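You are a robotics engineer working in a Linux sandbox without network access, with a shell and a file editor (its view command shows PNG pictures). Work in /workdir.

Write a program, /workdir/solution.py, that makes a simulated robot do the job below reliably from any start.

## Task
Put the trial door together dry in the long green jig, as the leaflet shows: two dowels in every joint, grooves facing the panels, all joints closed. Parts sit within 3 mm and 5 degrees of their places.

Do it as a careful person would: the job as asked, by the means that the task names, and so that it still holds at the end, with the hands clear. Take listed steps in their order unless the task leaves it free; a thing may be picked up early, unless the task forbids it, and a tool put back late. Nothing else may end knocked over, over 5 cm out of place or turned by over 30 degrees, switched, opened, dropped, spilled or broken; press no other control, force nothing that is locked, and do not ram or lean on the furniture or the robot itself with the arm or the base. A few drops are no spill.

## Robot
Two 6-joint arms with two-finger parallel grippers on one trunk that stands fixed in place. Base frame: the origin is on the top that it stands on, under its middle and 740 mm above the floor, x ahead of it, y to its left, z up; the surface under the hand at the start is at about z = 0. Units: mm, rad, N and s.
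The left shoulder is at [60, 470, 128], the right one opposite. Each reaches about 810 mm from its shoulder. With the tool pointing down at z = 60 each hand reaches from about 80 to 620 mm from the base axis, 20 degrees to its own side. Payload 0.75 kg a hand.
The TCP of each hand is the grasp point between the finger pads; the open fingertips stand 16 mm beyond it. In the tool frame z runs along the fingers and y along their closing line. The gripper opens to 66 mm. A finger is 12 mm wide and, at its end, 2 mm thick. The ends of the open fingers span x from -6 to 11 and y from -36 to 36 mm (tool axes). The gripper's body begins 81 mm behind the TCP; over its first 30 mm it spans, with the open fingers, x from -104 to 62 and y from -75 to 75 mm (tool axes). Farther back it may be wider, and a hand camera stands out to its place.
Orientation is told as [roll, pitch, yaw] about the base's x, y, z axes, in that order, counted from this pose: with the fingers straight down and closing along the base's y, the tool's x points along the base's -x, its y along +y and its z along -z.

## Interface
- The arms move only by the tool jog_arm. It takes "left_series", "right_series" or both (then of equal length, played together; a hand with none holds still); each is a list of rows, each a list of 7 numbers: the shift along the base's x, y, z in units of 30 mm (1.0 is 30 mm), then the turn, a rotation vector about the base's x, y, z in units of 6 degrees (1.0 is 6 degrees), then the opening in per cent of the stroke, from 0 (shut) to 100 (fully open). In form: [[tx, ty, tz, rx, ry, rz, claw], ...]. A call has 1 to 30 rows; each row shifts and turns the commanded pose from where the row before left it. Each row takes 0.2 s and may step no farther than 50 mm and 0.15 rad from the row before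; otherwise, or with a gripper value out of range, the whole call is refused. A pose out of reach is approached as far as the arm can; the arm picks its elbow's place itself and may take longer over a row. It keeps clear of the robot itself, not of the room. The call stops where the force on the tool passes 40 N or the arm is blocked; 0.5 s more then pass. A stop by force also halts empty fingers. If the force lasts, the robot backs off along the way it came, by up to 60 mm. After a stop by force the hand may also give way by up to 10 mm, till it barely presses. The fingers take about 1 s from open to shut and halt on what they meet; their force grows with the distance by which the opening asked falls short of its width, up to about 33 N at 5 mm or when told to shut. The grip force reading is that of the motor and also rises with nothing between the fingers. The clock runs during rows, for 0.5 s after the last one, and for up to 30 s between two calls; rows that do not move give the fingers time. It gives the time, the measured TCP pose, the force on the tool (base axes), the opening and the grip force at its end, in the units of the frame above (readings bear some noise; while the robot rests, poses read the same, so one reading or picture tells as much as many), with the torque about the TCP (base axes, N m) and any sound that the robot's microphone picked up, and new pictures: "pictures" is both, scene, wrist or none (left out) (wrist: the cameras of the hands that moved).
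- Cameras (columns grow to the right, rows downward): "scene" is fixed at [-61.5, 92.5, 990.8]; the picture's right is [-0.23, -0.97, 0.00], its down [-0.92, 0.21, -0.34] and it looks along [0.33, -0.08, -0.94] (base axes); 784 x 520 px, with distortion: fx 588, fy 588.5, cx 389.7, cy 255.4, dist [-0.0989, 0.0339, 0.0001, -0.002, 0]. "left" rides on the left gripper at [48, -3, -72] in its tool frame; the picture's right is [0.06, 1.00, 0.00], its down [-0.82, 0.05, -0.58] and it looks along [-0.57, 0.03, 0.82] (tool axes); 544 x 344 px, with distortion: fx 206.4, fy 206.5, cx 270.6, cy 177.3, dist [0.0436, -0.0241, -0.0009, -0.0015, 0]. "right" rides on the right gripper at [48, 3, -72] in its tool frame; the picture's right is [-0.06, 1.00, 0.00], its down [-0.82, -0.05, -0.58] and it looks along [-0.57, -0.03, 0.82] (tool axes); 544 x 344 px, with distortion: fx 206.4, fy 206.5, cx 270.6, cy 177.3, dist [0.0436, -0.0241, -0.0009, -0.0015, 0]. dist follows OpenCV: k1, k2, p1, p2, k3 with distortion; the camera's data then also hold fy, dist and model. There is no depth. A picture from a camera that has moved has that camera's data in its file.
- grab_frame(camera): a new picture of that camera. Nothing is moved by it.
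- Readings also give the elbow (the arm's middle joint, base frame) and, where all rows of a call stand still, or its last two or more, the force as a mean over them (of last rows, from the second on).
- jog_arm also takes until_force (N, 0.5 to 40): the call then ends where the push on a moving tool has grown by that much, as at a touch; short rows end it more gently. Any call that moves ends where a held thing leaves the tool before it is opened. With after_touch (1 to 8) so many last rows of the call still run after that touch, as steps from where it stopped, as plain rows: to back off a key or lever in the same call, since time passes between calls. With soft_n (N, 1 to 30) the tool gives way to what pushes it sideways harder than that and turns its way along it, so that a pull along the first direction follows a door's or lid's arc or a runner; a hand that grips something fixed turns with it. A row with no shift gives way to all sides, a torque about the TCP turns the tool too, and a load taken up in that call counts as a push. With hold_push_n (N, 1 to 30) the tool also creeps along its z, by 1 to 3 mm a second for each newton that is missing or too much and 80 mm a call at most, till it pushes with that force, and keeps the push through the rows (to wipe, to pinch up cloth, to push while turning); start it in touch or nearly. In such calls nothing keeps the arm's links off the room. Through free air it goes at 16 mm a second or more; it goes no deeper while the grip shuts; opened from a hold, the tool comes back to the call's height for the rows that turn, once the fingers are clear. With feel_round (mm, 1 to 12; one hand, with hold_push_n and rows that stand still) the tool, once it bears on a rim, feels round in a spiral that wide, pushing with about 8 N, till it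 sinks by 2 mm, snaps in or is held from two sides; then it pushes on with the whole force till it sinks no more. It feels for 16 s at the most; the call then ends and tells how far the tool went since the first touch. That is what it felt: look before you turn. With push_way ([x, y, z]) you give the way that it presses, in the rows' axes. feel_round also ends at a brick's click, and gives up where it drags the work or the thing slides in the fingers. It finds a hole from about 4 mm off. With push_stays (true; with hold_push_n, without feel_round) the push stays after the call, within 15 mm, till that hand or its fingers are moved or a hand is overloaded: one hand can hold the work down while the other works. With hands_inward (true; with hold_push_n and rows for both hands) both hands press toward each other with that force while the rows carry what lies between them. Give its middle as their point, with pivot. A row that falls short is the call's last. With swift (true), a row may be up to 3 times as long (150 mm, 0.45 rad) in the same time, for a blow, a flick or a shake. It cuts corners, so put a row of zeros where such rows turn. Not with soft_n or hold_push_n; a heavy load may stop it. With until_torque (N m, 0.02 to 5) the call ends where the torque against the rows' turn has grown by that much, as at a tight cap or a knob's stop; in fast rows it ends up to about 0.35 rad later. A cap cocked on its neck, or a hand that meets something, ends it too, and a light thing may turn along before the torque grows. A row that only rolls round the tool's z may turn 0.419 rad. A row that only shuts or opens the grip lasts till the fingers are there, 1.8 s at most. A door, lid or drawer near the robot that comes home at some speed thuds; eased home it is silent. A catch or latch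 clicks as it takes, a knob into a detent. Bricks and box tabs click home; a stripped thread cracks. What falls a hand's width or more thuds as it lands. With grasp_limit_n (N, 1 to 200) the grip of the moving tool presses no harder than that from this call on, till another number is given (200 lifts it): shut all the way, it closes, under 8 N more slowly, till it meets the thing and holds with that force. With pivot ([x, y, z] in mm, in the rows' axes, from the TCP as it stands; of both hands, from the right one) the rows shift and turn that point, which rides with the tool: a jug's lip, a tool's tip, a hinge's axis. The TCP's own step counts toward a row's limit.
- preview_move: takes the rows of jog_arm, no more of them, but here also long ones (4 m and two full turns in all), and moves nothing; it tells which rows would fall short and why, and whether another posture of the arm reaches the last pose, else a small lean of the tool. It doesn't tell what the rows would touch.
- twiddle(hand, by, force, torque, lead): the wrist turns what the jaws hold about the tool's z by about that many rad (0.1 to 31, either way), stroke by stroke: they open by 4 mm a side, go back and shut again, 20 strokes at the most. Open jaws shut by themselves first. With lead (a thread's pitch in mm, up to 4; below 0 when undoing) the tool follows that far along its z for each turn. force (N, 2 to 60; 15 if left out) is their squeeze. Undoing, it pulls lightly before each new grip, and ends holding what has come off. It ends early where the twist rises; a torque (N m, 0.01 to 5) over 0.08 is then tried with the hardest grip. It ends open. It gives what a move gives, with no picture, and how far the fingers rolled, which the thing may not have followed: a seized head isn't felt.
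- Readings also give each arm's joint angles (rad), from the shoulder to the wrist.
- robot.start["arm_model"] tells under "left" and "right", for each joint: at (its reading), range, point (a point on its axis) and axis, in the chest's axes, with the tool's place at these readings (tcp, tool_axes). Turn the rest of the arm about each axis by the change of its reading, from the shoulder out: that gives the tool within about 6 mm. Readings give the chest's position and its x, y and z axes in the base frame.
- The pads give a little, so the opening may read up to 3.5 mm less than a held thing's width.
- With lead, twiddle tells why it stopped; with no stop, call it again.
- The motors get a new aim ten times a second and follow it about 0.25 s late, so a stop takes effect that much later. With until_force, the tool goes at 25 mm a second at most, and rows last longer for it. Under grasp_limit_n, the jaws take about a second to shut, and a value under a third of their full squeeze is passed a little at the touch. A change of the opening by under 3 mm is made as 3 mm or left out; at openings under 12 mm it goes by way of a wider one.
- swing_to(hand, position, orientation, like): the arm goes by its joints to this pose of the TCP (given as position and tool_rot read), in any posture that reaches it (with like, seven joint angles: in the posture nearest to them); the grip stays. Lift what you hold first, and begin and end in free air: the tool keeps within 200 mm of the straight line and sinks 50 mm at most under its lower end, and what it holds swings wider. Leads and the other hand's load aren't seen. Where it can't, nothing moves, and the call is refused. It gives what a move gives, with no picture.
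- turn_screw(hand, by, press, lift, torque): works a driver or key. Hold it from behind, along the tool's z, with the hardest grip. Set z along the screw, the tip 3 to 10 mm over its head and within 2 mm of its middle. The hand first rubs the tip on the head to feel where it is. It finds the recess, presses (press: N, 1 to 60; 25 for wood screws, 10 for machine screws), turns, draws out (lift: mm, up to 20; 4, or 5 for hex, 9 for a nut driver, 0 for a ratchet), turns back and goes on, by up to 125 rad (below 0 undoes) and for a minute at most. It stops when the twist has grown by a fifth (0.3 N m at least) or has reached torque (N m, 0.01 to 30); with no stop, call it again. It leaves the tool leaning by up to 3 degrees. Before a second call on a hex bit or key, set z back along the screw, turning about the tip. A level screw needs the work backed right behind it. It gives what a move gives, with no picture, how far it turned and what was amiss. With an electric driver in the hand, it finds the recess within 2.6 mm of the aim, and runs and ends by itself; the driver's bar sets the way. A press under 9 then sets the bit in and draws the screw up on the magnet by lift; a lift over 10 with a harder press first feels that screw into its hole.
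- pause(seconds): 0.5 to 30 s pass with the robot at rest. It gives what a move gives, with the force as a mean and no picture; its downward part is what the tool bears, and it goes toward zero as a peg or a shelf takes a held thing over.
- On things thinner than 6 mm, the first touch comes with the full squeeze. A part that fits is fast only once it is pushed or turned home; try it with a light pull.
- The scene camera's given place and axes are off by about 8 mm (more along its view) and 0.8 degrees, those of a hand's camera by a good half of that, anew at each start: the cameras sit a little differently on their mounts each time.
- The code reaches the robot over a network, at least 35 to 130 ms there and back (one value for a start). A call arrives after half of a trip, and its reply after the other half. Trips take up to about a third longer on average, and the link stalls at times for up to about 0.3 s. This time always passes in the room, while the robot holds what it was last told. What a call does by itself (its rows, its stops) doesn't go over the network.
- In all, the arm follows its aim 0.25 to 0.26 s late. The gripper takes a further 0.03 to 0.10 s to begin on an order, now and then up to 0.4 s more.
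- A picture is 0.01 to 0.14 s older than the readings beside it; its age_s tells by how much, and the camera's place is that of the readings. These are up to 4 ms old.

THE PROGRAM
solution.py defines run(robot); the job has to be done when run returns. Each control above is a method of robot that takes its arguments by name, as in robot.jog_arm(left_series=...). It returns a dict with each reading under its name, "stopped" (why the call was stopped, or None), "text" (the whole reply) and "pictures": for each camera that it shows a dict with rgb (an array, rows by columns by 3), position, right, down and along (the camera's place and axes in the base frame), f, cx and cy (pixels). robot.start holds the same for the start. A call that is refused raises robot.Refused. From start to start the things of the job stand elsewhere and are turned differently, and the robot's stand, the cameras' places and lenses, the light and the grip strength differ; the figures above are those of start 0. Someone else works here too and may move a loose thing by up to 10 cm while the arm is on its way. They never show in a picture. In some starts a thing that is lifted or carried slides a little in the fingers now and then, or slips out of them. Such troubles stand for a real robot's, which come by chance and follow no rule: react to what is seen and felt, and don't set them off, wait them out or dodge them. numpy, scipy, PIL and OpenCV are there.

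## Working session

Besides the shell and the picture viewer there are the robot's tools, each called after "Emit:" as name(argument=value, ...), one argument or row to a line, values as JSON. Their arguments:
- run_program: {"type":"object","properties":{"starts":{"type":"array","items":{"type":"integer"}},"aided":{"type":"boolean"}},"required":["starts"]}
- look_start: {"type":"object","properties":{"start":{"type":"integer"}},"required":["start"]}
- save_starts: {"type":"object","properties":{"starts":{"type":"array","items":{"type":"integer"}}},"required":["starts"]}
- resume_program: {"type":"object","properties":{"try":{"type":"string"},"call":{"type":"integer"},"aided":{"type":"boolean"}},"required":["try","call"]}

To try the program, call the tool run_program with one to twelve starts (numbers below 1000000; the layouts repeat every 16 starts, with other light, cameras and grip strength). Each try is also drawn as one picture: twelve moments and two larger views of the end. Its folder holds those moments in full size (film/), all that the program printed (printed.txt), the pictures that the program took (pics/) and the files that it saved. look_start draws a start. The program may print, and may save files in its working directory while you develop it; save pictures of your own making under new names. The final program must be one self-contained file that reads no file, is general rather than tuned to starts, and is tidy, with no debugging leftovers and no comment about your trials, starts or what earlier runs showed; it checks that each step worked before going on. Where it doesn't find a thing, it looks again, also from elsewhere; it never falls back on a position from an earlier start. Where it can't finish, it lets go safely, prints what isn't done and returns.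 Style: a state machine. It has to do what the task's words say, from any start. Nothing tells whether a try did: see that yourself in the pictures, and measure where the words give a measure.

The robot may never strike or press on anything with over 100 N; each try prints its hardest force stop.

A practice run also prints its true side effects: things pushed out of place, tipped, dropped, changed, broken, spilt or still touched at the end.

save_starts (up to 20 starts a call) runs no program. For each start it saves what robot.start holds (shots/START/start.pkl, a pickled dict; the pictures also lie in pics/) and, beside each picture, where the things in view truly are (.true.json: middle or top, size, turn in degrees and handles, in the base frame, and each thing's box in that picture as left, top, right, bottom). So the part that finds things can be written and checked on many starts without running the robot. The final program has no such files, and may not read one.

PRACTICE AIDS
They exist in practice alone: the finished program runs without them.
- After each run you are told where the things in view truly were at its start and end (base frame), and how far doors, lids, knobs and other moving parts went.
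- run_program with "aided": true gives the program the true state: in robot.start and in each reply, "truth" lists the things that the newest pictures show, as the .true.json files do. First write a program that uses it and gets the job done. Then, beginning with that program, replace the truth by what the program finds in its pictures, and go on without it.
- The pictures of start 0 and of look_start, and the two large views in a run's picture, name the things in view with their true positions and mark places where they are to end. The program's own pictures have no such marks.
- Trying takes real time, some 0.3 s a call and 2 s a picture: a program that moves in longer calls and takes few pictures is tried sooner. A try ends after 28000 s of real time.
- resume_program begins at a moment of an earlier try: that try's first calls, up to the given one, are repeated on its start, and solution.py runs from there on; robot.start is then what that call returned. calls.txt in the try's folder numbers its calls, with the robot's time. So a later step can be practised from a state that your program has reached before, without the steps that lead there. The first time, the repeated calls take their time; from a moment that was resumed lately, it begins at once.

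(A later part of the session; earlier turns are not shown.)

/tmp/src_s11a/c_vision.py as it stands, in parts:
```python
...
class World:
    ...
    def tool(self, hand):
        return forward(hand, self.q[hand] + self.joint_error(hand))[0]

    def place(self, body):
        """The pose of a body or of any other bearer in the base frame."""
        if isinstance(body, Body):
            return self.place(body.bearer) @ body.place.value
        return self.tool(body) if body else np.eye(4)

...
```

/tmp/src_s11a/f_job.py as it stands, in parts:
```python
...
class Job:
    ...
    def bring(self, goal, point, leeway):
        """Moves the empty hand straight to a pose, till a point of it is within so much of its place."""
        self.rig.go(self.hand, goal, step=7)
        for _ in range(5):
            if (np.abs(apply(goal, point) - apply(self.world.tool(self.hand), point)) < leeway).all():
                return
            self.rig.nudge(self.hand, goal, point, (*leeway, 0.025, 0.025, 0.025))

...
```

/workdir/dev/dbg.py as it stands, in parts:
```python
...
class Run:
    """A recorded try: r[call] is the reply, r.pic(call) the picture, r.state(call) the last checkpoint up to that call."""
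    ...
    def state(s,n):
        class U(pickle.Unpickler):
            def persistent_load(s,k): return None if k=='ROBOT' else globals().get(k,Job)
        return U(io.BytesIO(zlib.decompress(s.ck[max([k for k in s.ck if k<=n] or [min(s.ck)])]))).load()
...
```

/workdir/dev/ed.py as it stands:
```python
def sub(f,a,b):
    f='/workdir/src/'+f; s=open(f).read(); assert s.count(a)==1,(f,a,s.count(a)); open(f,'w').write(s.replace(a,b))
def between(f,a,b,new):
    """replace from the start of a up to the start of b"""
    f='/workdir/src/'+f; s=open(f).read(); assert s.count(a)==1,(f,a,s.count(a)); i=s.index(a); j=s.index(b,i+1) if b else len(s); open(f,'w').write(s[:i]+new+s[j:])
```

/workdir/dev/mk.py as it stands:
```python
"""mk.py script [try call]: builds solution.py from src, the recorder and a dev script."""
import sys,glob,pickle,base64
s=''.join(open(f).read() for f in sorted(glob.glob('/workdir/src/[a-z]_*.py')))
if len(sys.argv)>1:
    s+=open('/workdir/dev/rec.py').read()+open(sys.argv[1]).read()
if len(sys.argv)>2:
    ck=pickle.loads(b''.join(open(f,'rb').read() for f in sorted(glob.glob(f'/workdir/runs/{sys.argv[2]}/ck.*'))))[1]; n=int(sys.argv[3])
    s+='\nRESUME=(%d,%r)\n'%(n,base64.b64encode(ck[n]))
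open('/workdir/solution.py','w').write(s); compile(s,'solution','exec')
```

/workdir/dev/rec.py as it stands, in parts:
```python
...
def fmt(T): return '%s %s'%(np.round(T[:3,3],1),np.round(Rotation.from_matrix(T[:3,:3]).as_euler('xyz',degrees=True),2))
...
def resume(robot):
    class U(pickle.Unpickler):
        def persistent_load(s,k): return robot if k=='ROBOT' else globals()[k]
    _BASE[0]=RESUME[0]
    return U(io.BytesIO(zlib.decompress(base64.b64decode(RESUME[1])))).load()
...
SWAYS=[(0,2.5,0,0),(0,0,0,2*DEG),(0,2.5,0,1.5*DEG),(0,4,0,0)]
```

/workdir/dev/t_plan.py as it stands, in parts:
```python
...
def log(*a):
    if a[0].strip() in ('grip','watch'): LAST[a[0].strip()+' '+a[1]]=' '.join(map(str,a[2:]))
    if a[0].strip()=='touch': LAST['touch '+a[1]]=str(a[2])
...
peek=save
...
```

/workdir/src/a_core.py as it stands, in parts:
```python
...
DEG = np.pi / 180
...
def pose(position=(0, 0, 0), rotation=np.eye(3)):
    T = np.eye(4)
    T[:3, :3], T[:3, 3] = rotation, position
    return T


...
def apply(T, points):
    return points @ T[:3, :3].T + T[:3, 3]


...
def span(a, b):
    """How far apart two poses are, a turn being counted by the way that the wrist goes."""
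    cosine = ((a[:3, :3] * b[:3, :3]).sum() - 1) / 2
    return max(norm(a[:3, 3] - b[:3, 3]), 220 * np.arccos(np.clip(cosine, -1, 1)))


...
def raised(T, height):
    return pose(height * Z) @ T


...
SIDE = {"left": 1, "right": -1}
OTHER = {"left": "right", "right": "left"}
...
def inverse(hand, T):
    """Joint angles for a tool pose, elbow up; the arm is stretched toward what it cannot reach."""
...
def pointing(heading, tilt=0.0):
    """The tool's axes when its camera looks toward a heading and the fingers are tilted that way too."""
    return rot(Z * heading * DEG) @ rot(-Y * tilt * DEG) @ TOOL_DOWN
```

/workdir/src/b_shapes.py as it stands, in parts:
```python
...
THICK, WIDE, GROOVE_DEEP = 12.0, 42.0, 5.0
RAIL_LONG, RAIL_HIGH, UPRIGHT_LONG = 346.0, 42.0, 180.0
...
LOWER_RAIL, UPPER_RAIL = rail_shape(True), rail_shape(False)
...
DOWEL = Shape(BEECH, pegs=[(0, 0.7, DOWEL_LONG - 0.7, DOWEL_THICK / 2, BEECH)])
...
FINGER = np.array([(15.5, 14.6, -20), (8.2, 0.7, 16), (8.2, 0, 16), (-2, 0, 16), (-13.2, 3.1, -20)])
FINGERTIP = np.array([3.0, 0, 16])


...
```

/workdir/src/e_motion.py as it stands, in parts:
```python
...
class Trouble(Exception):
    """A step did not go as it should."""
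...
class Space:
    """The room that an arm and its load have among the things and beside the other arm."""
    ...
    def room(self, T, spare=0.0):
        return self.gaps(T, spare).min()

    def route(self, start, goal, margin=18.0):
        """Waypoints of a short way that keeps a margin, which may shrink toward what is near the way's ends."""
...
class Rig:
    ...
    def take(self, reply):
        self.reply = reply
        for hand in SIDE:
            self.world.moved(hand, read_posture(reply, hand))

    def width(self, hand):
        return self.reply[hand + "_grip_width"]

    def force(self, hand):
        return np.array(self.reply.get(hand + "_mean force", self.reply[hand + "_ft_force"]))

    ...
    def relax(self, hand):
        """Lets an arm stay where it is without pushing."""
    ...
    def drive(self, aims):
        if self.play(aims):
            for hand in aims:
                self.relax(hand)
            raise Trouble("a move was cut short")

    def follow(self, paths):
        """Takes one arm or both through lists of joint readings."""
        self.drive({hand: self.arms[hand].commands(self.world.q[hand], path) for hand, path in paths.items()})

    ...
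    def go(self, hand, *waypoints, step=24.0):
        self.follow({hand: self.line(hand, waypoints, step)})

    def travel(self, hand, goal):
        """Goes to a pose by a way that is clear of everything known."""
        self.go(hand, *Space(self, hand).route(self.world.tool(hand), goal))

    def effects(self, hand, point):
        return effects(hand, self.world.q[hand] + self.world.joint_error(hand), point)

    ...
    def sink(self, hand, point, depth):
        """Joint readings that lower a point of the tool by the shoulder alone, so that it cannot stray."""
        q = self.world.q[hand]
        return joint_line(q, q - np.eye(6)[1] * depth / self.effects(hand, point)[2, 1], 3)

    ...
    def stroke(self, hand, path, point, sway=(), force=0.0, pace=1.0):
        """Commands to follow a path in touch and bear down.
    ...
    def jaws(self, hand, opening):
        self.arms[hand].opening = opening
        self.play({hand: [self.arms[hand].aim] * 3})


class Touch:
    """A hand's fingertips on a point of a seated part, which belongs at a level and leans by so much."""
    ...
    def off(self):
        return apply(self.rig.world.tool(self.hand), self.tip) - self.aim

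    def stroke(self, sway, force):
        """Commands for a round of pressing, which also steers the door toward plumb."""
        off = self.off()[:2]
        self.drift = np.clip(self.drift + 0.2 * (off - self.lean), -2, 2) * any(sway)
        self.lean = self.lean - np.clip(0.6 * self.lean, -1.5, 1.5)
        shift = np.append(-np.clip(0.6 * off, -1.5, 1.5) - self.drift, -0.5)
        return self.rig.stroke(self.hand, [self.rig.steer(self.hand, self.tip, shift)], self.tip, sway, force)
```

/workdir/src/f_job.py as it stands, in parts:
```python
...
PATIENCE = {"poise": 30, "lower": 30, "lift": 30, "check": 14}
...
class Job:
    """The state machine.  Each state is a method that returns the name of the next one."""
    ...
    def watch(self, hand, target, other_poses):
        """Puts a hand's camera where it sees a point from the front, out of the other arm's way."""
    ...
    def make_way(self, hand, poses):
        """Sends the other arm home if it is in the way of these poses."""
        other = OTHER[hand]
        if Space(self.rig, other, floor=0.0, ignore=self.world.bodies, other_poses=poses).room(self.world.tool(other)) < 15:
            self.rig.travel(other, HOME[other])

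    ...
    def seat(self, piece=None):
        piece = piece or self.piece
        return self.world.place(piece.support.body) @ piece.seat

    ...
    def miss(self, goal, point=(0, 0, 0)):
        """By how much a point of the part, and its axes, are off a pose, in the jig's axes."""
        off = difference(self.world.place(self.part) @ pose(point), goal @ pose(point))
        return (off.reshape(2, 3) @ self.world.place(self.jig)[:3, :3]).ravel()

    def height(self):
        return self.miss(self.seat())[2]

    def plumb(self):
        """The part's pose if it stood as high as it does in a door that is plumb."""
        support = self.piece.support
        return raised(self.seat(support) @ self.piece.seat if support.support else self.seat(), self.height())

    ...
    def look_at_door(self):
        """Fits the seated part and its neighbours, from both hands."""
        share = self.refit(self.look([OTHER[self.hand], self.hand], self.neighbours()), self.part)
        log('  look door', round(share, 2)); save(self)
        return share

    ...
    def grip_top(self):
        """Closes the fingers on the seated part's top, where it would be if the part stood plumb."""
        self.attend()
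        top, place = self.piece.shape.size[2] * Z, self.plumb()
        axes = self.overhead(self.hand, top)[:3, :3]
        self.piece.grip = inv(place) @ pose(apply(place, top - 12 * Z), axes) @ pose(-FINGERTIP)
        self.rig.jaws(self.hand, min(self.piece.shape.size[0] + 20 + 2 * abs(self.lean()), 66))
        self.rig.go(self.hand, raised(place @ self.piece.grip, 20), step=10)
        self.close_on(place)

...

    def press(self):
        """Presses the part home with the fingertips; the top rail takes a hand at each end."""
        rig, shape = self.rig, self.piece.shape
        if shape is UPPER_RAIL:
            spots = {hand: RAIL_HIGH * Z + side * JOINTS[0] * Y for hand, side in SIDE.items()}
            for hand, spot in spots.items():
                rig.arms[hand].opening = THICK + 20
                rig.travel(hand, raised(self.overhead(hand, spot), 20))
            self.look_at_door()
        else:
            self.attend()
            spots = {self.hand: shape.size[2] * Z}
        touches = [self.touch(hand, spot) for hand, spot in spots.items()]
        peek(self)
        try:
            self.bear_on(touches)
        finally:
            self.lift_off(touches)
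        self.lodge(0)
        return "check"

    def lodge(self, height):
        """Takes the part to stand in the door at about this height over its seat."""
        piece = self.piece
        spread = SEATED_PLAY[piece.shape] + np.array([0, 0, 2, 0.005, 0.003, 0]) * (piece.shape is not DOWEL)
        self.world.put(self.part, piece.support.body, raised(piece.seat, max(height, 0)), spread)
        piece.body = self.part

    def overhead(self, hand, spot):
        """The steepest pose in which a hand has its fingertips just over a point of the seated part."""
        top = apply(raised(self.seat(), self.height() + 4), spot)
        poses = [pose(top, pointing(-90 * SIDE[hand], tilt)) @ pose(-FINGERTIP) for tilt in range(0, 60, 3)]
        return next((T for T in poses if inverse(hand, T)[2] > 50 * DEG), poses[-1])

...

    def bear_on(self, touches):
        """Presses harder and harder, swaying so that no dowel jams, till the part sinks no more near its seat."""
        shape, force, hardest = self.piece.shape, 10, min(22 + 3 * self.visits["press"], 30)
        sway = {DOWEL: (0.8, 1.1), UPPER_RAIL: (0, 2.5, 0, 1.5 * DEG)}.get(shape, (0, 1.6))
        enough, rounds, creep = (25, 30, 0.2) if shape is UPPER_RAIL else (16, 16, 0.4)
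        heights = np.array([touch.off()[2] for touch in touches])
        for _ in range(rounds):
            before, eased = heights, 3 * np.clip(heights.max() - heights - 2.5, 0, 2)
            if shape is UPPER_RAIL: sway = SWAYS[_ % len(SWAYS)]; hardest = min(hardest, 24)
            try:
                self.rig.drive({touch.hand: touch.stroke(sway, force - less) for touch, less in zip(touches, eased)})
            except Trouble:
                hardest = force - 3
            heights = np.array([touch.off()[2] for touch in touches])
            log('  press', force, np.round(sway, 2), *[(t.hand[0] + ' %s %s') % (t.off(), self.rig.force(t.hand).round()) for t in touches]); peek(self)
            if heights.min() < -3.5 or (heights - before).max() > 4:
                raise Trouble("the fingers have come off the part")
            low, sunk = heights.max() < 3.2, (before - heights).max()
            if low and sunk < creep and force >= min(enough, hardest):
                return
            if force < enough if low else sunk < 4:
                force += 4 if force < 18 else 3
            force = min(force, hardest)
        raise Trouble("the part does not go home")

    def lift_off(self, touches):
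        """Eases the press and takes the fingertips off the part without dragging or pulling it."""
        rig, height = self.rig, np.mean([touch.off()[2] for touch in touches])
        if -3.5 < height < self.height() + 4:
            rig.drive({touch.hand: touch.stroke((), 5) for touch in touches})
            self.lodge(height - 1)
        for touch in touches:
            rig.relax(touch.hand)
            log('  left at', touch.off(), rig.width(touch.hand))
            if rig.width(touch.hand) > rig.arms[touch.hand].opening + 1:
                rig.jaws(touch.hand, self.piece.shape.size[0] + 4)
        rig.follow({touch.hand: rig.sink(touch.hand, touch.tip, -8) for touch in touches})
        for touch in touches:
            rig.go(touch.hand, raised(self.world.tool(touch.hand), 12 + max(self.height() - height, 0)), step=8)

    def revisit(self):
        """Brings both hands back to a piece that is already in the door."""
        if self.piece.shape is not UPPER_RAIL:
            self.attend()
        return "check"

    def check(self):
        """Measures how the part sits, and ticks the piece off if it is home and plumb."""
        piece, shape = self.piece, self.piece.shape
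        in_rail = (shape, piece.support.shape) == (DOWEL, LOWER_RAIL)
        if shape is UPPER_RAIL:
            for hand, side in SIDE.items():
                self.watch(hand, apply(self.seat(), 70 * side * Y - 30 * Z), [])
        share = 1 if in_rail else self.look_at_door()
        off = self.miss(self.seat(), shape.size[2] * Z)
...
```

```bash
cd /workdir && cp -r src /tmp/src_s12a && cat dev/ed.py && cat dev/t_plan.py && cat src/d_find.py
```

```text
def sub(f,a,b):
    f='/workdir/src/'+f; s=open(f).read(); assert s.count(a)==1,(f,a,s.count(a)); open(f,'w').write(s.replace(a,b))
def between(f,a,b,new):
    """replace from the start of a up to the start of b"""
    f='/workdir/src/'+f; s=open(f).read(); assert s.count(a)==1,(f,a,s.count(a)); i=s.index(a); j=s.index(b,i+1) if b else len(s); open(f,'w').write(s[:i]+new+s[j:])
"""t_plan.py x y [first piece]: kinematic dry run of the whole job, with no vision"""
exec(open('/workdir/dev/dbg.py').read())
LAST={}
def log(*a):
    if a[0].strip() in ('grip','watch'): LAST[a[0].strip()+' '+a[1]]=' '.join(map(str,a[2:]))
    if a[0].strip()=='touch': LAST['touch '+a[1]]=str(a[2])
def save(*a): pass
peek=save
class Fake:
    Refused=KeyError
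    def __init__(s):
        s.T=dict(HOME); s.open={h:66. for h in SIDE}; s.t=0; s.job=None
        d=pickle.load(open('/workdir/shots/0/start.pkl','rb')); s.start=d
    def reply(s):
        r=dict(time_s=s.t,stopped=None,text='')
        for h in SIDE:
            T=s.T[h]; r[h+'_position']=T[:3,3]; r[h+'_tool_rot']=Rotation.from_matrix(T[:3,:3]@TOOL_DOWN).as_euler('xyz')
            r[h+'_joint angles']=np.insert(inverse(h,T),2,0); r[h+'_ft_force']=np.zeros(3); r[h+'_gripper_force']=0
            j=s.job; w=s.open[h]
            if j and j.part and (j.state in('grasp','straighten','clasp') or j.part.bearer==h): w=max(w,j.part.shape.size[0]-1)
            r[h+'_grip_width']=w
        return r
    def jog_arm(s,**k):
        for h in SIDE:
            for row in k.get(h+'_series',[]):
                assert norm(row[:3])*30<50 and norm(row[3:6])*6*DEG<0.15,row
                s.T[h]=pose(s.T[h][:3,3]+np.array(row[:3])*30,rot(np.array(row[3:6])*6*DEG)@s.T[h][:3,:3]); s.open[h]=row[6]*.66; s.t+=.2
        s.t+=.5
        if 'hold_push_n' in k: s.T[s.job.hand]=raised(s.T[s.job.hand],-s.job.height())
        return s.reply()
    def swing_to(s,hand,position,orientation,like):
        s.T[hand]=pose(position,Rotation.from_euler('xyz',orientation).as_matrix()@TOOL_DOWN); return s.reply()
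Arm.lead=lambda s,q,w:np.zeros(6); Job.look=lambda *a,**k:[]; track=lambda *a,**k:1.0
_sw=Rig.stroke
def stroke(s,h,path,point,sway=(),force=0,**k):
    j=s.robot.job
    if force and j.state!='lower' and (j.state=='press' or j.piece.shape not in (DOWEL,UPPER_RAIL)): path=s.line(h,[raised(s.world.tool(h),-j.height()*(.3 if j.piece.shape in UPRIGHTS else 1) if j.state!='press' else apply(j.seat(),j.piece.shape.size[2]*Z)[2]-apply(s.world.tool(h),point)[2])])
    return _sw(s,h,path,point,sway)
Rig.stroke=stroke
def build(x,y,first,rail=None):
    f=Fake(); j=Job(f); f.job=j; w=j.world; j.rig.take(f.reply()); [j.rig.relax(h) for h in SIDE]; J=pose((x,y,0)); Q=turn(Z*np.pi/2)
    add=lambda s,p,R=np.eye(4):w.add(s,J@pose(p)@R,UNSURE)
    j.jig=add(JIG,(0,0,0)); j.rack=add(RACK,(-100,0,0)); add(LOWER_RAIL,*(rail or((46,248,6),Q))); add(UPPER_RAIL,(46,-248,6),Q)
    add(STILE,(-55,336,6),HALF_TURN); add(MUNTIN,(20,336,6)); add(STILE,(95,336,6)); add(PANEL,(30,-317,6),Q); add(PANEL,(30,-374,6),Q)
    for yy,*_ in FULL_RACK.pegs: w.add(DOWEL,pose((0,yy,RACK_FLOOR)),UNSURE,j.rack)
    jig=Piece('jig',JIG,None,None,np.eye(4)); jig.body=j.jig; j.todo=leaflet(jig,first); j.state='choose'
    return f,j
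if __name__=='__main__':
  f,j=build(float(sys.argv[1]),float(sys.argv[2]),sys.argv[3]); t0=time.time()
  while j.state:
    st=j.state; j.visits[st]+=1
    try: j.state=getattr(j,st)()
    except Trouble as e: print('TROUBLE',st,j.piece.name,e,LAST); raise
    if st=='check': print('%-28s t=%4.0f cpu=%3.0f'%(j.piece.name,f.t,time.time()-t0),'; '.join(k+' '+v for k,v in LAST.items()),flush=True); LAST.clear()
# ---------------------------------------------------------------------------- finding things

CELL = 3.0
BENCH_GRID = np.stack(np.meshgrid(np.arange(30, 660, CELL), np.arange(-500, 500, CELL), 0, indexing="ij"), -1)[:, :, 0]
UNSURE = (4, 4, 3, 0.01, 0.015, 0.04)


def paint_map(world, picture, paint):
    """How much each pixel has the colour of a paint, judged against the colour of the bench."""
    spots = picture.pixels(apply(inv(world.camera(picture)[0]), BENCH_GRID[:150:5, ::5]))
    shown = picture.shows(spots)
    if shown.sum() < 20:
        return None
    colour = (picture.tones[1] - np.median(sample(picture.tones[1], spots)[shown], 0))[..., 1:]
    wanted = (tone(COLOURS[paint]) - tone(COLOURS[BENCH]))[1:]
    strength = np.clip(colour @ wanted / (wanted @ wanted) * 2.5 - 0.4, 0, 1)
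    return np.float32(strength * np.clip((unit(colour) @ unit(wanted) - 0.86) / 0.08, 0, 1))


def footprints(world, pictures, shape, heights, count):
    """The likeliest places on the bench for a block of a shape's paint and footprint that fills these heights."""
    size, (total, views) = shape.footprint, np.zeros((2,) + BENCH_GRID.shape[:2], np.float32)
    for picture in pictures:
        view, painted = inv(world.camera(picture)[0]), paint_map(world, picture, shape.paint)
        if painted is None:
            continue
        known = picture.cover(0 * painted, [apply(view @ world.place(b), b.shape.corners) for b in world.bodies])
        for height in heights:
            spots = picture.pixels(apply(view, BENCH_GRID + height * Z))
            shown = picture.shows(spots) * (1 - sample(known, spots))
            total += shown * np.log(0.1 + sample(painted, spots))
            views += shown
    filled = np.exp((total + 0.3 * np.log(0.3)) / (views + 0.3))
    reach = int((norm(size) / 2 + 18) / CELL)
    around = np.moveaxis(np.mgrid[-reach:reach + 1, -reach:reach + 1], 0, -1) * CELL
    best, angles = np.zeros((2,) + filled.shape)
    for angle in np.arange(0, np.pi, 2 * CELL / max(size)):
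        outside = (np.abs(around @ rot(Z * angle)[:2, :2]) - np.divide(size, 2)).max(-1)
        inner, ring = np.clip(0.5 - outside / CELL, 0, 1), (outside > 3) & (outside < 15)
        score = cv2.filter2D(filled, -1, np.float32(inner / inner.sum() - 1.2 * ring / ring.sum()))
        angles[score > best] = angle
        best = np.maximum(best, score)
    places = []
    while len(places) < count and best.max() > 0.02:
        cell = np.unravel_index(best.argmax(), best.shape)
        places.append(pose(BENCH_GRID[cell], rot(Z * angles[cell])))
        best[(np.abs(apply(inv(places[-1]), BENCH_GRID)[..., :2]) < np.divide(size, 2) + 15).all(-1)] = 0
    return places


def find_standing(world, pictures, shapes, count=1, spread=UNSURE):
    """Adds up to so many things of like shapes to the world, those that the pictures bear out best."""
    _, long, high = shapes[0].size
    foot, veiled = (0, 0) if shapes[0] in (JIG, RACK) else (HOLDER_FLOOR, min(HOLDER_TOP, 0.53 * high))

    def fit(shape, place, doubt):
        body = world.add(shape, place, doubt)
        body.veiled = veiled
        sizes = [len(world.outline(picture, body)[0]) * world.random.uniform(0.3, 1) for picture in pictures]
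        agreement(world, [pictures[k] for k in np.argsort(sizes)[::-1]], body)
        return body

    heights = np.linspace(max(veiled, 0.4 * high), foot + high - 3, 3)
    guesses = footprints(world, pictures, shapes[0], heights, count + 5)
    before, fits, found = world.state(), [], []
    for guess, shape, twist in product(guesses, shapes, (0, 8, -8)):
        body = fit(shape, guess @ pose(foot * Z, rot(Z * twist / long)), spread)
        place = world.place(body)
        if abs(place[2, 3] - foot) < 9 and place[2, 2] > np.cos(4 * DEG):
            fits.append((agreement(world, pictures, body, need=np.inf), shape, place))
        world.restore(before)
    for score, shape, place in sorted(fits, key=lambda fit: -fit[0]):
        vacant = all(b.shape.distance(apply(inv(world.place(b)) @ place, high / 2 * Z)) > 8 for b in world.bodies)
        if vacant and score > 0.45: log('   fit', shape.size, fmt(place), int(score * 100))
        if vacant and score > (0.62 if long == RAIL_LONG else 0.5) and len(found) < count:
            found.append(fit(shape, place, np.multiply(spread, 0.25)))
    return found


def agreement(world, pictures, body, need=0.5, floor=20):
    """The share of a body's outline that the pictures show, marked down if little of it is in view."""
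    shares, counts = np.array([world.observe(picture, body, need) for picture in pictures]).T
    return shares @ counts / (counts.sum() + floor)


def calibrate(world, pictures, bodies):
    """Fits fixed things to the pictures of one camera, in several orders because a first fit may mislead."""
    def fit(first):
        for picture, body in product(pictures[first:] + pictures[:first], bodies):
            world.observe(picture, body)
        return np.mean([agreement(world, pictures, body, need=np.inf) for body in bodies])

    return world.best_of(fit, range(5))


def track(world, pictures, body, spread, about=(0, 0, 0), steady=False):
    """Fits a body that has likely moved by a spread about a point of it; unless it is steady, maybe much farther."""
    def fit(scale):
        world.loosen(body, np.multiply(spread, abs(scale)), about)
        share = agreement(world, pictures[::np.sign(scale)], body, floor=1)
        return share - caution * np.log(abs(scale)), share, scale

    caution = 0.08 if body.shape is DOWEL else 0.03  # a dowel is easily taken for the next one
    _, share, scale = world.best_of(fit, (1,) if steady else (1, 5, -5, 25, -25))
    if scale != 1: log('    wider', body.shape.size[1], scale, round(share, 2))
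    return share


def shade(world, pictures, body, points, beside):
    """How bright points of a body are against those to either side of them, in the view where they are darkest."""
    ratios = [1.0]
    for picture, slip in product(pictures, (-0.3, 0, 0.3)):
        camera = world.camera(picture)[0]
        seen = apply(world.view(picture, body)[0], np.array(points) + np.outer(slip + np.array([0, 1, -1]), beside)[:, None])
        spots = picture.pixels(seen)
        clear = world.cast(camera[:3, 3], seen[0] @ camera[:3, :3].T)[0] > 1 - 8 / seen[0, :, 2]
        clear &= picture.shows(spots).all(0) & (norm(spots[1] - spots[2], axis=1) > 4)
        if clear.sum() >= 2:
            light = sample(picture.sharp, spots)[:, clear].mean((1, 2)) + 5
            ratios.append(light[0] / light[1:].min())
    return min(ratios)
```

```bash
cd /workdir && cat > /tmp/e1.py <<'EOF'
exec(open('/workdir/dev/ed.py').read())
sub('b_shapes.py','''FINGERTIP = np.array([3.0, 0, 16])
''','''FINGERTIP, PALM = np.array([(3.0, 0, 16), (-14, 0, -81)])
''')
between('f_job.py','    def press(self):','    def lodge(self','''    def press(self):
        """Presses the part home: the top rail with both palms, any other part with the fingertips."""
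        self.attend()
        touches = [self.straddle(hand) for hand in SIDE] if self.piece.shape is UPPER_RAIL else [self.touch()]
        peek(self)
        try:
            self.bear_on(touches)
        finally:
            self.lift_off(touches)
        self.lodge(0)
        return "check"

''')
between('f_job.py','    def overhead(self','    def bear_on(self','''    def overhead(self, hand):
        """The steepest pose in which a hand has its fingertips just over the seated part."""
        top = apply(raised(self.seat(), self.height() + 4), self.piece.shape.size[2] * Z)
        poses = [pose(top, pointing(-90 * SIDE[hand], tilt)) @ pose(-FINGERTIP) for tilt in range(0, 60, 3)]
        return next((T for T in poses if inverse(hand, T)[2] > 50 * DEG), poses[-1])

    def astride(self, hand, away=0.0):
        """The pose in which a hand's palm lies on an end of the top rail, or is so far away from that end."""
        side, axes = SIDE[hand], self.seat()[:3, :3]
        top = apply(self.world.place(self.part), (0, (146 + away) * side, RAIL_HIGH + away / 4))
        return pose(top, axes @ pointing(-90 * side, 3 + away / 3)) @ pose(-PALM)

    def attend(self):
        """Brings the hand that reaches it most steeply over the seated part, and has the other watch.

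        The top rail gets a hand at each end.
        """
        rig, shape = self.rig, self.piece.shape
        if shape is UPPER_RAIL:
            for hand in (self.hand, OTHER[self.hand]):
                if span(self.world.tool(hand), self.astride(hand, 90)) > 20:
                    rig.arms[hand].opening = 66.0
                    rig.travel(hand, self.astride(hand, 90))
            return
        goals = {hand: self.overhead(hand) for hand in ([self.hand] if shape is DOWEL else SIDE)}
        self.hand = hand = min(goals, key=lambda hand: np.arccos(-goals[hand][2, 2]) + 10 * DEG * (hand != self.hand))
        if span(self.world.tool(hand), goals[hand]) > 45:
            poses = [raised(goals[hand], up) for up in (20, -25)]
            self.make_way(hand, poses)
            rig.arms[hand].opening = shape.size[0] + 20
            rig.travel(hand, poses[0])
            self.watch(OTHER[hand], apply(self.plumb(), shape.size[2] / 2 * Z), poses)
            self.look_at_door()

    def touch(self):
        """Sets the fingertips on the part; they stand apart where the door would rock away."""
        rig, world, hand, piece = self.rig, self.world, self.hand, self.piece
        dowel, spot, axes = piece.shape is DOWEL, piece.shape.size[2] * Z, self.overhead(hand)[:3, :3]
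        top = apply(raised(self.seat(), self.height()) if dowel else world.place(self.part), spot)
        opening, edge = (7.0, 5.0) if not dowel else (0.0, 3.5) if piece.support.shape is LOWER_RAIL else (1.5, 4.2)
        tip = FINGERTIP + X * min(-30 * axes[2, 0], edge)
        rig.jaws(hand, opening)
        way = rig.effects(hand, tip)[:3, 1]
        rig.bring(hand, pose(top + 4 * way / way[2], axes) @ pose(-tip), tip, (0.6, 0.8 if dowel else 1.5, 1.5))
        rig.follow({hand: rig.sink(hand, tip, (apply(world.tool(hand), tip) - top)[2])})
        log('  touch', hand, round(tip[0], 1), rig.width(hand), apply(world.tool(hand), tip) - top)
        return Touch(rig, hand, tip, apply(self.seat(), spot)[2], self.miss(self.seat(), spot)[:2] * (not dowel))

    def straddle(self, hand):
        """Lays a palm on the top rail.  The fingers flank the stile, which keeps the open joint from buckling."""
        rig, goal = self.rig, self.astride(hand)
        spot = apply(inv(self.world.place(self.part)) @ goal, PALM)
        rig.go(hand, raised(self.astride(hand, 20), 3), step=10)
        rig.bring(hand, raised(goal, 4), PALM, (0.8, 1.5, 1.5))
        peek(self)
        rig.jaws(hand, THICK + 0.5)
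        rig.follow({hand: rig.sink(hand, PALM, apply(self.world.tool(hand) - goal, PALM)[2])})
        log('  touch', hand, 0, rig.width(hand), apply(self.world.tool(hand) - goal, PALM), rig.force(hand))
        return Touch(rig, hand, PALM, apply(self.seat(), spot)[2], self.miss(self.seat(), spot)[:2] * (1, 0))

''')
sub('f_job.py','''        sway = {DOWEL: (0.8, 1.1), UPPER_RAIL: (0, 2.5, 0, 1.5 * DEG)}.get(shape, (0, 1.6))
''','''        sway = (0.8, 1.1) if shape is DOWEL else (0, 1.6)
''')
sub('f_job.py','''            if shape is UPPER_RAIL: sway = SWAYS[_ % len(SWAYS)]; hardest = min(hardest, 24)
''','')
between('f_job.py','''        for touch in touches:
            rig.relax(touch.hand)''','    def check(self)','''        for touch in touches:
            rig.relax(touch.hand)
            log('  left at', touch.off(), rig.width(touch.hand))
            if touch.tip is PALM:
                rig.jaws(touch.hand, 66.0)
            elif rig.width(touch.hand) > rig.arms[touch.hand].opening + 1:
                rig.jaws(touch.hand, self.piece.shape.size[0] + 4)
        rig.follow({touch.hand: rig.sink(touch.hand, touch.tip, -8) for touch in touches})
        for touch in touches:
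            clear = raised(self.world.tool(touch.hand), 12 + max(self.height() - height, 0))
            rig.go(touch.hand, self.astride(touch.hand, 90) if touch.tip is PALM else clear, step=8)

    def revisit(self):
        """Brings both hands back to a piece that is already in the door."""
        self.attend()
        return "check"

''')
sub('f_job.py','''        if shape is UPPER_RAIL:
            for hand, side in SIDE.items():
                self.watch(hand, apply(self.seat(), 70 * side * Y - 30 * Z), [])
''','''        if shape is UPPER_RAIL:
            self.attend()
''')
sub('f_job.py','axes = self.overhead(self.hand, top)[:3, :3]','axes = self.overhead(self.hand)[:3, :3]')
EOF
python3 /tmp/e1.py && for a in "324 -3 right" "320 99 left"; do timeout 250 python3 dev/t_plan.py $a | tail -3 | cut -c1-200; done
```

```text
top rail                     t=1438 cpu= 25 grip right 20 0 27 13.5 49; watch left 180 45 72 34
top rail                     t=1541 cpu= 25 touch left 0; touch right 0
The door is together.
top rail                     t=1402 cpu= 27 grip right 20 15 42 13.4 44; watch left 180 57 48 34
top rail                     t=1505 cpu= 27 touch left 0; touch right 0
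The door is together.
```

```bash
cd /workdir && sed -i '/^SWAYS=/d' dev/rec.py && cat > dev/go3.py <<'EOF'
CAP=1200
def bear_lab(self,touches):
    heights=np.array([t.off()[2] for t in touches])
    for force in (10,15,20,24,27,30,33):
        for sway in ([()] if force==10 else [(),(0,1.5),(0.6,0),(0,2.5)]):
            before=heights
            try: self.rig.drive({t.hand:t.stroke(sway,force) for t in touches})
            except Trouble: log('cut')
            heights=np.array([t.off()[2] for t in touches])
            log('  press',force,np.round(sway,2),*[(t.hand[0]+' %s %s')%(t.off(),self.rig.force(t.hand).round()) for t in touches],[self.rig.width(h) for h in SIDE]); peek(self)
            if heights.min()<-16 or (heights-before).max()>6: raise Trouble('off')
Job.bear_on=bear_lab
@recorded
def run(robot):
    job=resume(robot)
    if 'time_s' in robot.start: job.rig.take(robot.start)
    job.state='check'; PATIENCE['press']=2
    try: job.run()
    finally:
        print('state',job.state,job.piece and job.piece.name,'done',len(job.done))
EOF
python3 dev/mk.py dev/go3.py 037_start27 1060 && sed -n '1060,1062p' runs/037_start27/calls.txt | cut -c1-200; head -3 runs/037_start27/calls.txt | cut -c1-200; wc -l runs/037_start27/calls.txt; python3 - <<'EOF'
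exec(open('/workdir/dev/dbg.py').read())
def log(*a): print(*a)
r=Run('037_start27'); j=r.state(1060); print(j.state,j.visits,j.hand)
for h in SIDE:
    s=Space(j.rig,h,opening=66.)
    for a in (90,60,40,20,10,0): T=j.astride(h,a); print(h,a,fmt(T),(inverse(h,T)/DEG).round(),round(s.room(T),1))
    print(len(s.route(j.world.tool(h),j.astride(h,90))))
EOF
```

```text
1060 2361.9 s grab_frame
1061 2369.9 s jog_arm
1062 2376.5 s jog_arm
1 1.2 s jog_arm
2 2.7 s swing_to
3 3.7 s jog_arm
1253 runs/037_start27/calls.txt
press Counter({'choose': 1, 'reach': 1, 'grasp': 1, 'hoist': 1, 'carry': 1, 'poise': 1, 'lower': 1, 'push': 1, 'release': 1, 'check': 1, 'press': 1}) right
left 90 [318.3 255.6 237. ] [179.69  33.15  89.49] [ 22. -15. 111.  32.  73. -75.] 32.0
left 60 [318.2 239.3 224.8] [179.72  23.15  89.55] [ 31. -11. 106.  21.  74. -64.] 26.1
left 40 [318.1 228.7 218. ] [179.73  16.49  89.59] [ 36.  -8. 103.  14.  76. -57.] 14.9
left 20 [318.  218.3 212.3] [179.74   9.82  89.62] [ 40.  -4.  98.   7.  79. -51.] 2.1
left 10 [318.  213.1 209.9] [179.74   6.49  89.63] [ 42.  -2.  96.   5.  81. -49.] -0.1
left 0 [318.  207.8 207.8] [179.74   3.15  89.65] [ 44.   0.  94.   2.  84. -46.] -3.5
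23
right 90 [ 315.4 -151.6  234. ] [-179.69   32.85  -90.17] [ 40.  -5. 101.  27.  64. -58.] 32.0
right 60 [ 315.5 -135.2  222.2] [-179.72   22.85  -90.23] [ 45.   0.  94.  17.  70. -48.] 28.0
right 40 [ 315.6 -124.6  215.7] [-179.73   16.18  -90.26] [ 49.   5.  88.  11.  75. -43.] 14.8
right 20 [ 315.7 -114.1  210.3] [-179.74    9.51  -90.29] [ 52.  10.  81.   6.  81. -38.] 2.2
right 10 [ 315.8 -108.9  208.1] [-179.74    6.18  -90.31] [ 53.  13.  77.   3.  85. -37.] 0.0
right 0 [ 315.8 -103.6  206.1] [-179.74    2.85  -90.32] [ 54.  16.  74.   1.  88. -35.] -3.1
19
```

Emit:
resume_program(
  try="037_start27",
  call=1060,
)

```text
start 27: the program ran to its end; ended at 2646 s after 149 calls; force stops 2, the hardest at 42 N; side effects: none; picture: runs/038_start27/film.png
truly, at the start (base frame, mm): 
truly, at the end (base frame, mm): white door stile middle [320.0, 50.0, 33.0], turned -90.0 degrees; white door stile middle [381.0, 35.0, 6.0], turned -90.0 degrees; white end rail middle [331.0, 202.0, 144.0], turned -91.0 degrees; white middle rail middle [330.0, 50.0, 145.0], turned 90.0 degrees; white end rail middle [330.0, -100.0, 144.0], turned 91.0 degrees; green door panel middle [331.0, 125.0, 143.0], turned 90.0 degrees; green door panel middle [330.0, -25.0, 143.0], turned -90.0 degrees; fluted dowel middle [340.0, 192.0, 230.0], turned -76.0 degrees; fluted dowel middle [341.0, 212.0, 230.0], turned -76.0 degrees; fluted dowel middle [340.0, 40.0, 230.0], turned -88.0 degrees; fluted dowel middle [340.0, 60.0, 230.0], turned -92.0 degrees; fluted dowel middle [340.0, -109.0, 230.0], turned -92.0 degrees; fluted dowel middle [339.0, -89.0, 230.0], turned -90.0 degrees; bored rail middle [355.0, -484.0, 26.0], turned -90.0 degrees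; bored rail middle [296.0, -481.0, 26.0], turned -90.0 degrees; bored rail middle [414.0, -479.0, 26.0], turned -89.0 degrees
Not done: top rail (the part leans)
state None top rail done 18
```

```bash
cd /workdir; grep -v "CHECKPOINT $" runs/038_start27/log.txt | grep -v nudge | cut -c1-190 | head -90
```

```text
[1060] CHECKPOINT check top rail t=2362
[1064]   look [0.75 0.91 0.   0.   0.   0.   0.   0.   0.   0.77 0.   0.   0.   0.84 0.   0.8  0.   0.   0.   0.74]
[1064]     wider 346.0 -5 0.84
[1064]   look door 0.84
[1064]   RESULT top rail [ 2.71 -1.52 10.92  0.38  1.97  0.01] 0.84 1.9
[1064] CHECKPOINT press top rail t=2373
[1075]   touch left 0 13.2 [2.96 1.09 7.3 ] [-5.24  7.31  8.7 ]
[1086]   touch right 0 12.7 [ 3.08 -3.94  8.85] [-4.38 -8.36  7.05]
[1089]   press 10 [] l [ 2.01  0.7  18.52] [-4.  6.  9.] r [ 1.62 -0.47 18.53] [-1. -2. 13.] [13.2, 12.7]
[1092]   press 15 [] l [ 0.81  0.45 17.44] [-5.  5. 12.] r [ 0.19 -0.66 18.45] [-3. -3. 16.] [13.2, 12.7]
[1095]   press 15 [0.  1.5] l [ 2.08  0.77 17.12] [-2.  4. 14.] r [ 1.05 -0.22 17.9 ] [ 0. -1. 22.] [13.2, 12.7]
[1098]   press 15 [0.6 0. ] l [ 2.62  1.08 16.45] [-3.  4. 12.] r [ 1.06 -0.   18.25] [ 0.  0. 20.] [13.8, 12.7]
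[1101]   press 15 [0.  2.5] l [ 3.77  0.82 16.27] [-1.  3. 13.] r [ 0.91 -0.32 18.06] [-1. -3. 19.] [13.8, 12.7]
[1104]   press 20 [] l [ 3.9   0.86 15.88] [-1.  3. 17.] r [-0.19 -0.27 17.96] [-2. -3. 19.] [13.8, 12.7]
[1107]   press 20 [0.  1.5] l [ 4.84  1.37 15.64] [-1.  4. 17.] r [-0.01  0.32 17.65] [-1. -2. 25.] [14.0, 13.2]
[1110]   press 20 [0.6 0. ] l [ 6.    1.49 15.19] [-0.  4. 16.] r [-0.05  0.58 17.67] [-0. -1. 22.] [14.3, 13.0]
[1113]   press 20 [0.  2.5] l [ 6.98  1.92 14.56] [ 0.  3. 17.] r [-0.81  0.81 17.19] [-1. -3. 22.] [15.4, 12.7]
[1116]   press 24 [] l [ 7.75  2.15 14.4 ] [-2.  3. 21.] r [-0.66  0.83 17.27] [-4. -4. 21.] [15.4, 12.7]
[1119]   press 24 [0.  1.5] l [ 9.99  2.52 14.16] [ 1.  2. 22.] r [ 0.52  1.   17.03] [-0. -1. 24.] [16.2, 13.0]
[1122]   press 24 [0.6 0. ] l [11.82  2.79 13.79] [ 2.  4. 21.] r [-0.19  1.02 16.91] [ 0. -0. 27.] [17.0, 13.2]
[1125]   press 24 [0.  2.5] l [15.14  3.29 13.22] [ 3.  2. 21.] r [-0.51  0.64 16.92] [-4. -8. 20.] [17.8, 13.0]
[1128]   press 27 [] l [16.92  3.48 13.12] [-1.  1. 22.] r [-0.04  0.65 16.85] [-0.  1. 24.] [17.8, 13.2]
[1131]   press 27 [0.  1.5] l [20.07  4.32 12.74] [ 4.  1. 24.] r [ 2.06  0.85 16.78] [-1. -5. 25.] [17.8, 13.0]
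[1134]   press 27 [0.6 0. ] l [22.47  4.7  12.22] [ 1.  2. 22.] r [ 3.09  0.58 16.72] [ 3.  2. 27.] [18.6, 13.2]
[1137]   press 27 [0.  2.5] l [25.4   4.3  11.57] [ 4. -0. 27.] r [ 4.53 -0.31 16.53] [ 5.  2. 29.] [20.0, 13.5]
[1140]   press 30 [] l [26.74  4.38 11.55] [ 0. -1. 26.] r [ 5.95 -0.55 16.41] [ 6.  5. 30.] [20.0, 13.5]
[1143]   press 30 [0.  1.5] l [28.9   4.96 10.69] [ 0.  2. 24.] r [ 7.43 -0.96 16.32] [ 4. -0. 28.] [20.8, 14.3]
[1146]   press 30 [0.6 0. ] l [30.45  5.06  9.43] [ 2.  2. 26.] r [ 8.25 -1.21 15.87] [ 5. -0. 28.] [23.0, 15.4]
[1149]   press 30 [0.  2.5] l [33.5   5.79  8.03] [ 0.  4. 24.] r [11.42 -1.65 15.26] [ 6.  0. 30.] [24.8, 16.2]
[1152]   press 33 [] l [35.4   5.69  7.92] [ 1.  0. 28.] r [13.09 -1.88 15.36] [ 1. -2. 27.] [24.8, 16.2]
[1155]   press 33 [0.  1.5] l [38.4   6.14  6.47] [ 5.  0. 30.] r [15.39 -2.59 14.86] [ 5. -1. 32.] [26.5, 17.0]
[1158] STOP stopped in row 22 (right hand): the force on the tool passed its limit at 40 N (the readings are from after the stop); the commanded pose is now the m
[1160] cut
[1160]   press 33 [0.6 0. ] l [43.97  6.52  7.11] [ 5. -4.  2.] r [19.96 -3.49 15.97] [ 2.  2. -2.] [25.9, 15.7]
[1163] STOP stopped in row 20 (right hand): the force on the tool passed its limit at 42 N (the readings are from after the stop); the commanded pose is now the m
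[1165] cut
[1165]   press 33 [0.  2.5] l [49.81  7.85  6.58] [ 6. -3.  3.] r [24.93 -4.25 16.51] [ 3.  2. -1.] [25.1, 14.9]
[1169]   left at [51.88  8.48  6.98] 24.0
[1171]   left at [27.45 -4.96 16.73] 14.6
[1175] CHECKPOINT check top rail t=2555
[1177]     wider 42.0 5 0.14
[1177]     wider 42.0 25 0.67
[1177]   look [0.61 0.89 0.   0.   0.   0.   0.   0.   0.   0.14 0.   0.   0.   0.67 0.   0.   0.   0.   0.16 0.5 ]
[1177]     wider 346.0 5 0.32
[1177]   look door 0.32
[1177]   RESULT top rail [0. 0. 0. 0. 0. 0.] 0.32 -0.7
[1177] TROUBLE check the part is not seen in its place
[1177] CHECKPOINT regrip top rail t=2555
[1181]   width 0.0 26.0
[1181] TROUBLE regrip the fingers did not close on the part
[1181] CHECKPOINT let_go top rail t=2568
[1183] CHECKPOINT revisit top rail t=2572
[1185] CHECKPOINT check top rail t=2581
[1187]     wider 42.0 -5 0.17
[1187]     wider 118.0 -5 0.44
[1187]   look [0.6  0.91 0.   0.   0.   0.   0.   0.   0.   0.17 0.   0.53 0.44 0.72 0.   0.   0.   0.   0.87 0.72]
[1187]     wider 346.0 -5 0.32
[1187]   look door 0.32
[1187]   RESULT top rail [-5.45  0.65 -0.71 -0.14  0.3   0.58] 0.32 -6.2
[1187] TROUBLE check the part is not seen in its place
[1187] CHECKPOINT regrip top rail t=2581
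[1191]   width 0.0 23.8
[1191] TROUBLE regrip the fingers did not close on the part
[1191] CHECKPOINT let_go top rail t=2594
[1193] CHECKPOINT revisit top rail t=2599
[1195] CHECKPOINT check top rail t=2607
[1197]     wider 42.0 5 0.46
[1197]     wider 118.0 -25 0.7
[1197]   look [0.61 0.89 0.5  0.   0.   0.   0.   0.   0.   0.15 0.   0.46 0.7  0.62 0.   0.29 0.   0.   0.58 0.75]
[1197]     wider 346.0 5 0.38
[1197]   look door 0.38
[1197]   RESULT top rail [-5.61  0.53 -0.94 -0.16  0.22  0.58] 0.38 -6.3
[1197] TROUBLE check the part is not seen in its place
[1197] CHECKPOINT regrip top rail t=2607
[1201]   width 0.0 25.4
[1201] TROUBLE regrip the fingers did not close on the part
[1201] CHECKPOINT let_go top rail t=2621
[1203] CHECKPOINT revisit top rail t=2625
[1205] CHECKPOINT check top rail t=2634
[1207]     wider 118.0 -5 0.53
[1207]   look [0.6  0.9  0.2  0.   0.   0.   0.   0.   0.   0.17 0.   0.23 0.53 0.6  0.   0.42 0.   0.   0.33 0.93]
[1207]     wider 346.0 25 0.47
[1207]   look door 0.47
[1207]   RESULT top rail [-5.58  0.52 -1.07 -0.18  0.23  0.58] 0.47 -6.3
[1207] CHECKPOINT give_up top rail t=2634
[1207] CHECKPOINT withdraw top rail t=2634
[1207] CHECKPOINT retire top rail t=2634
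[1209] CHECKPOINT report top rail t=2646
[1209] real 638.665670633316
```

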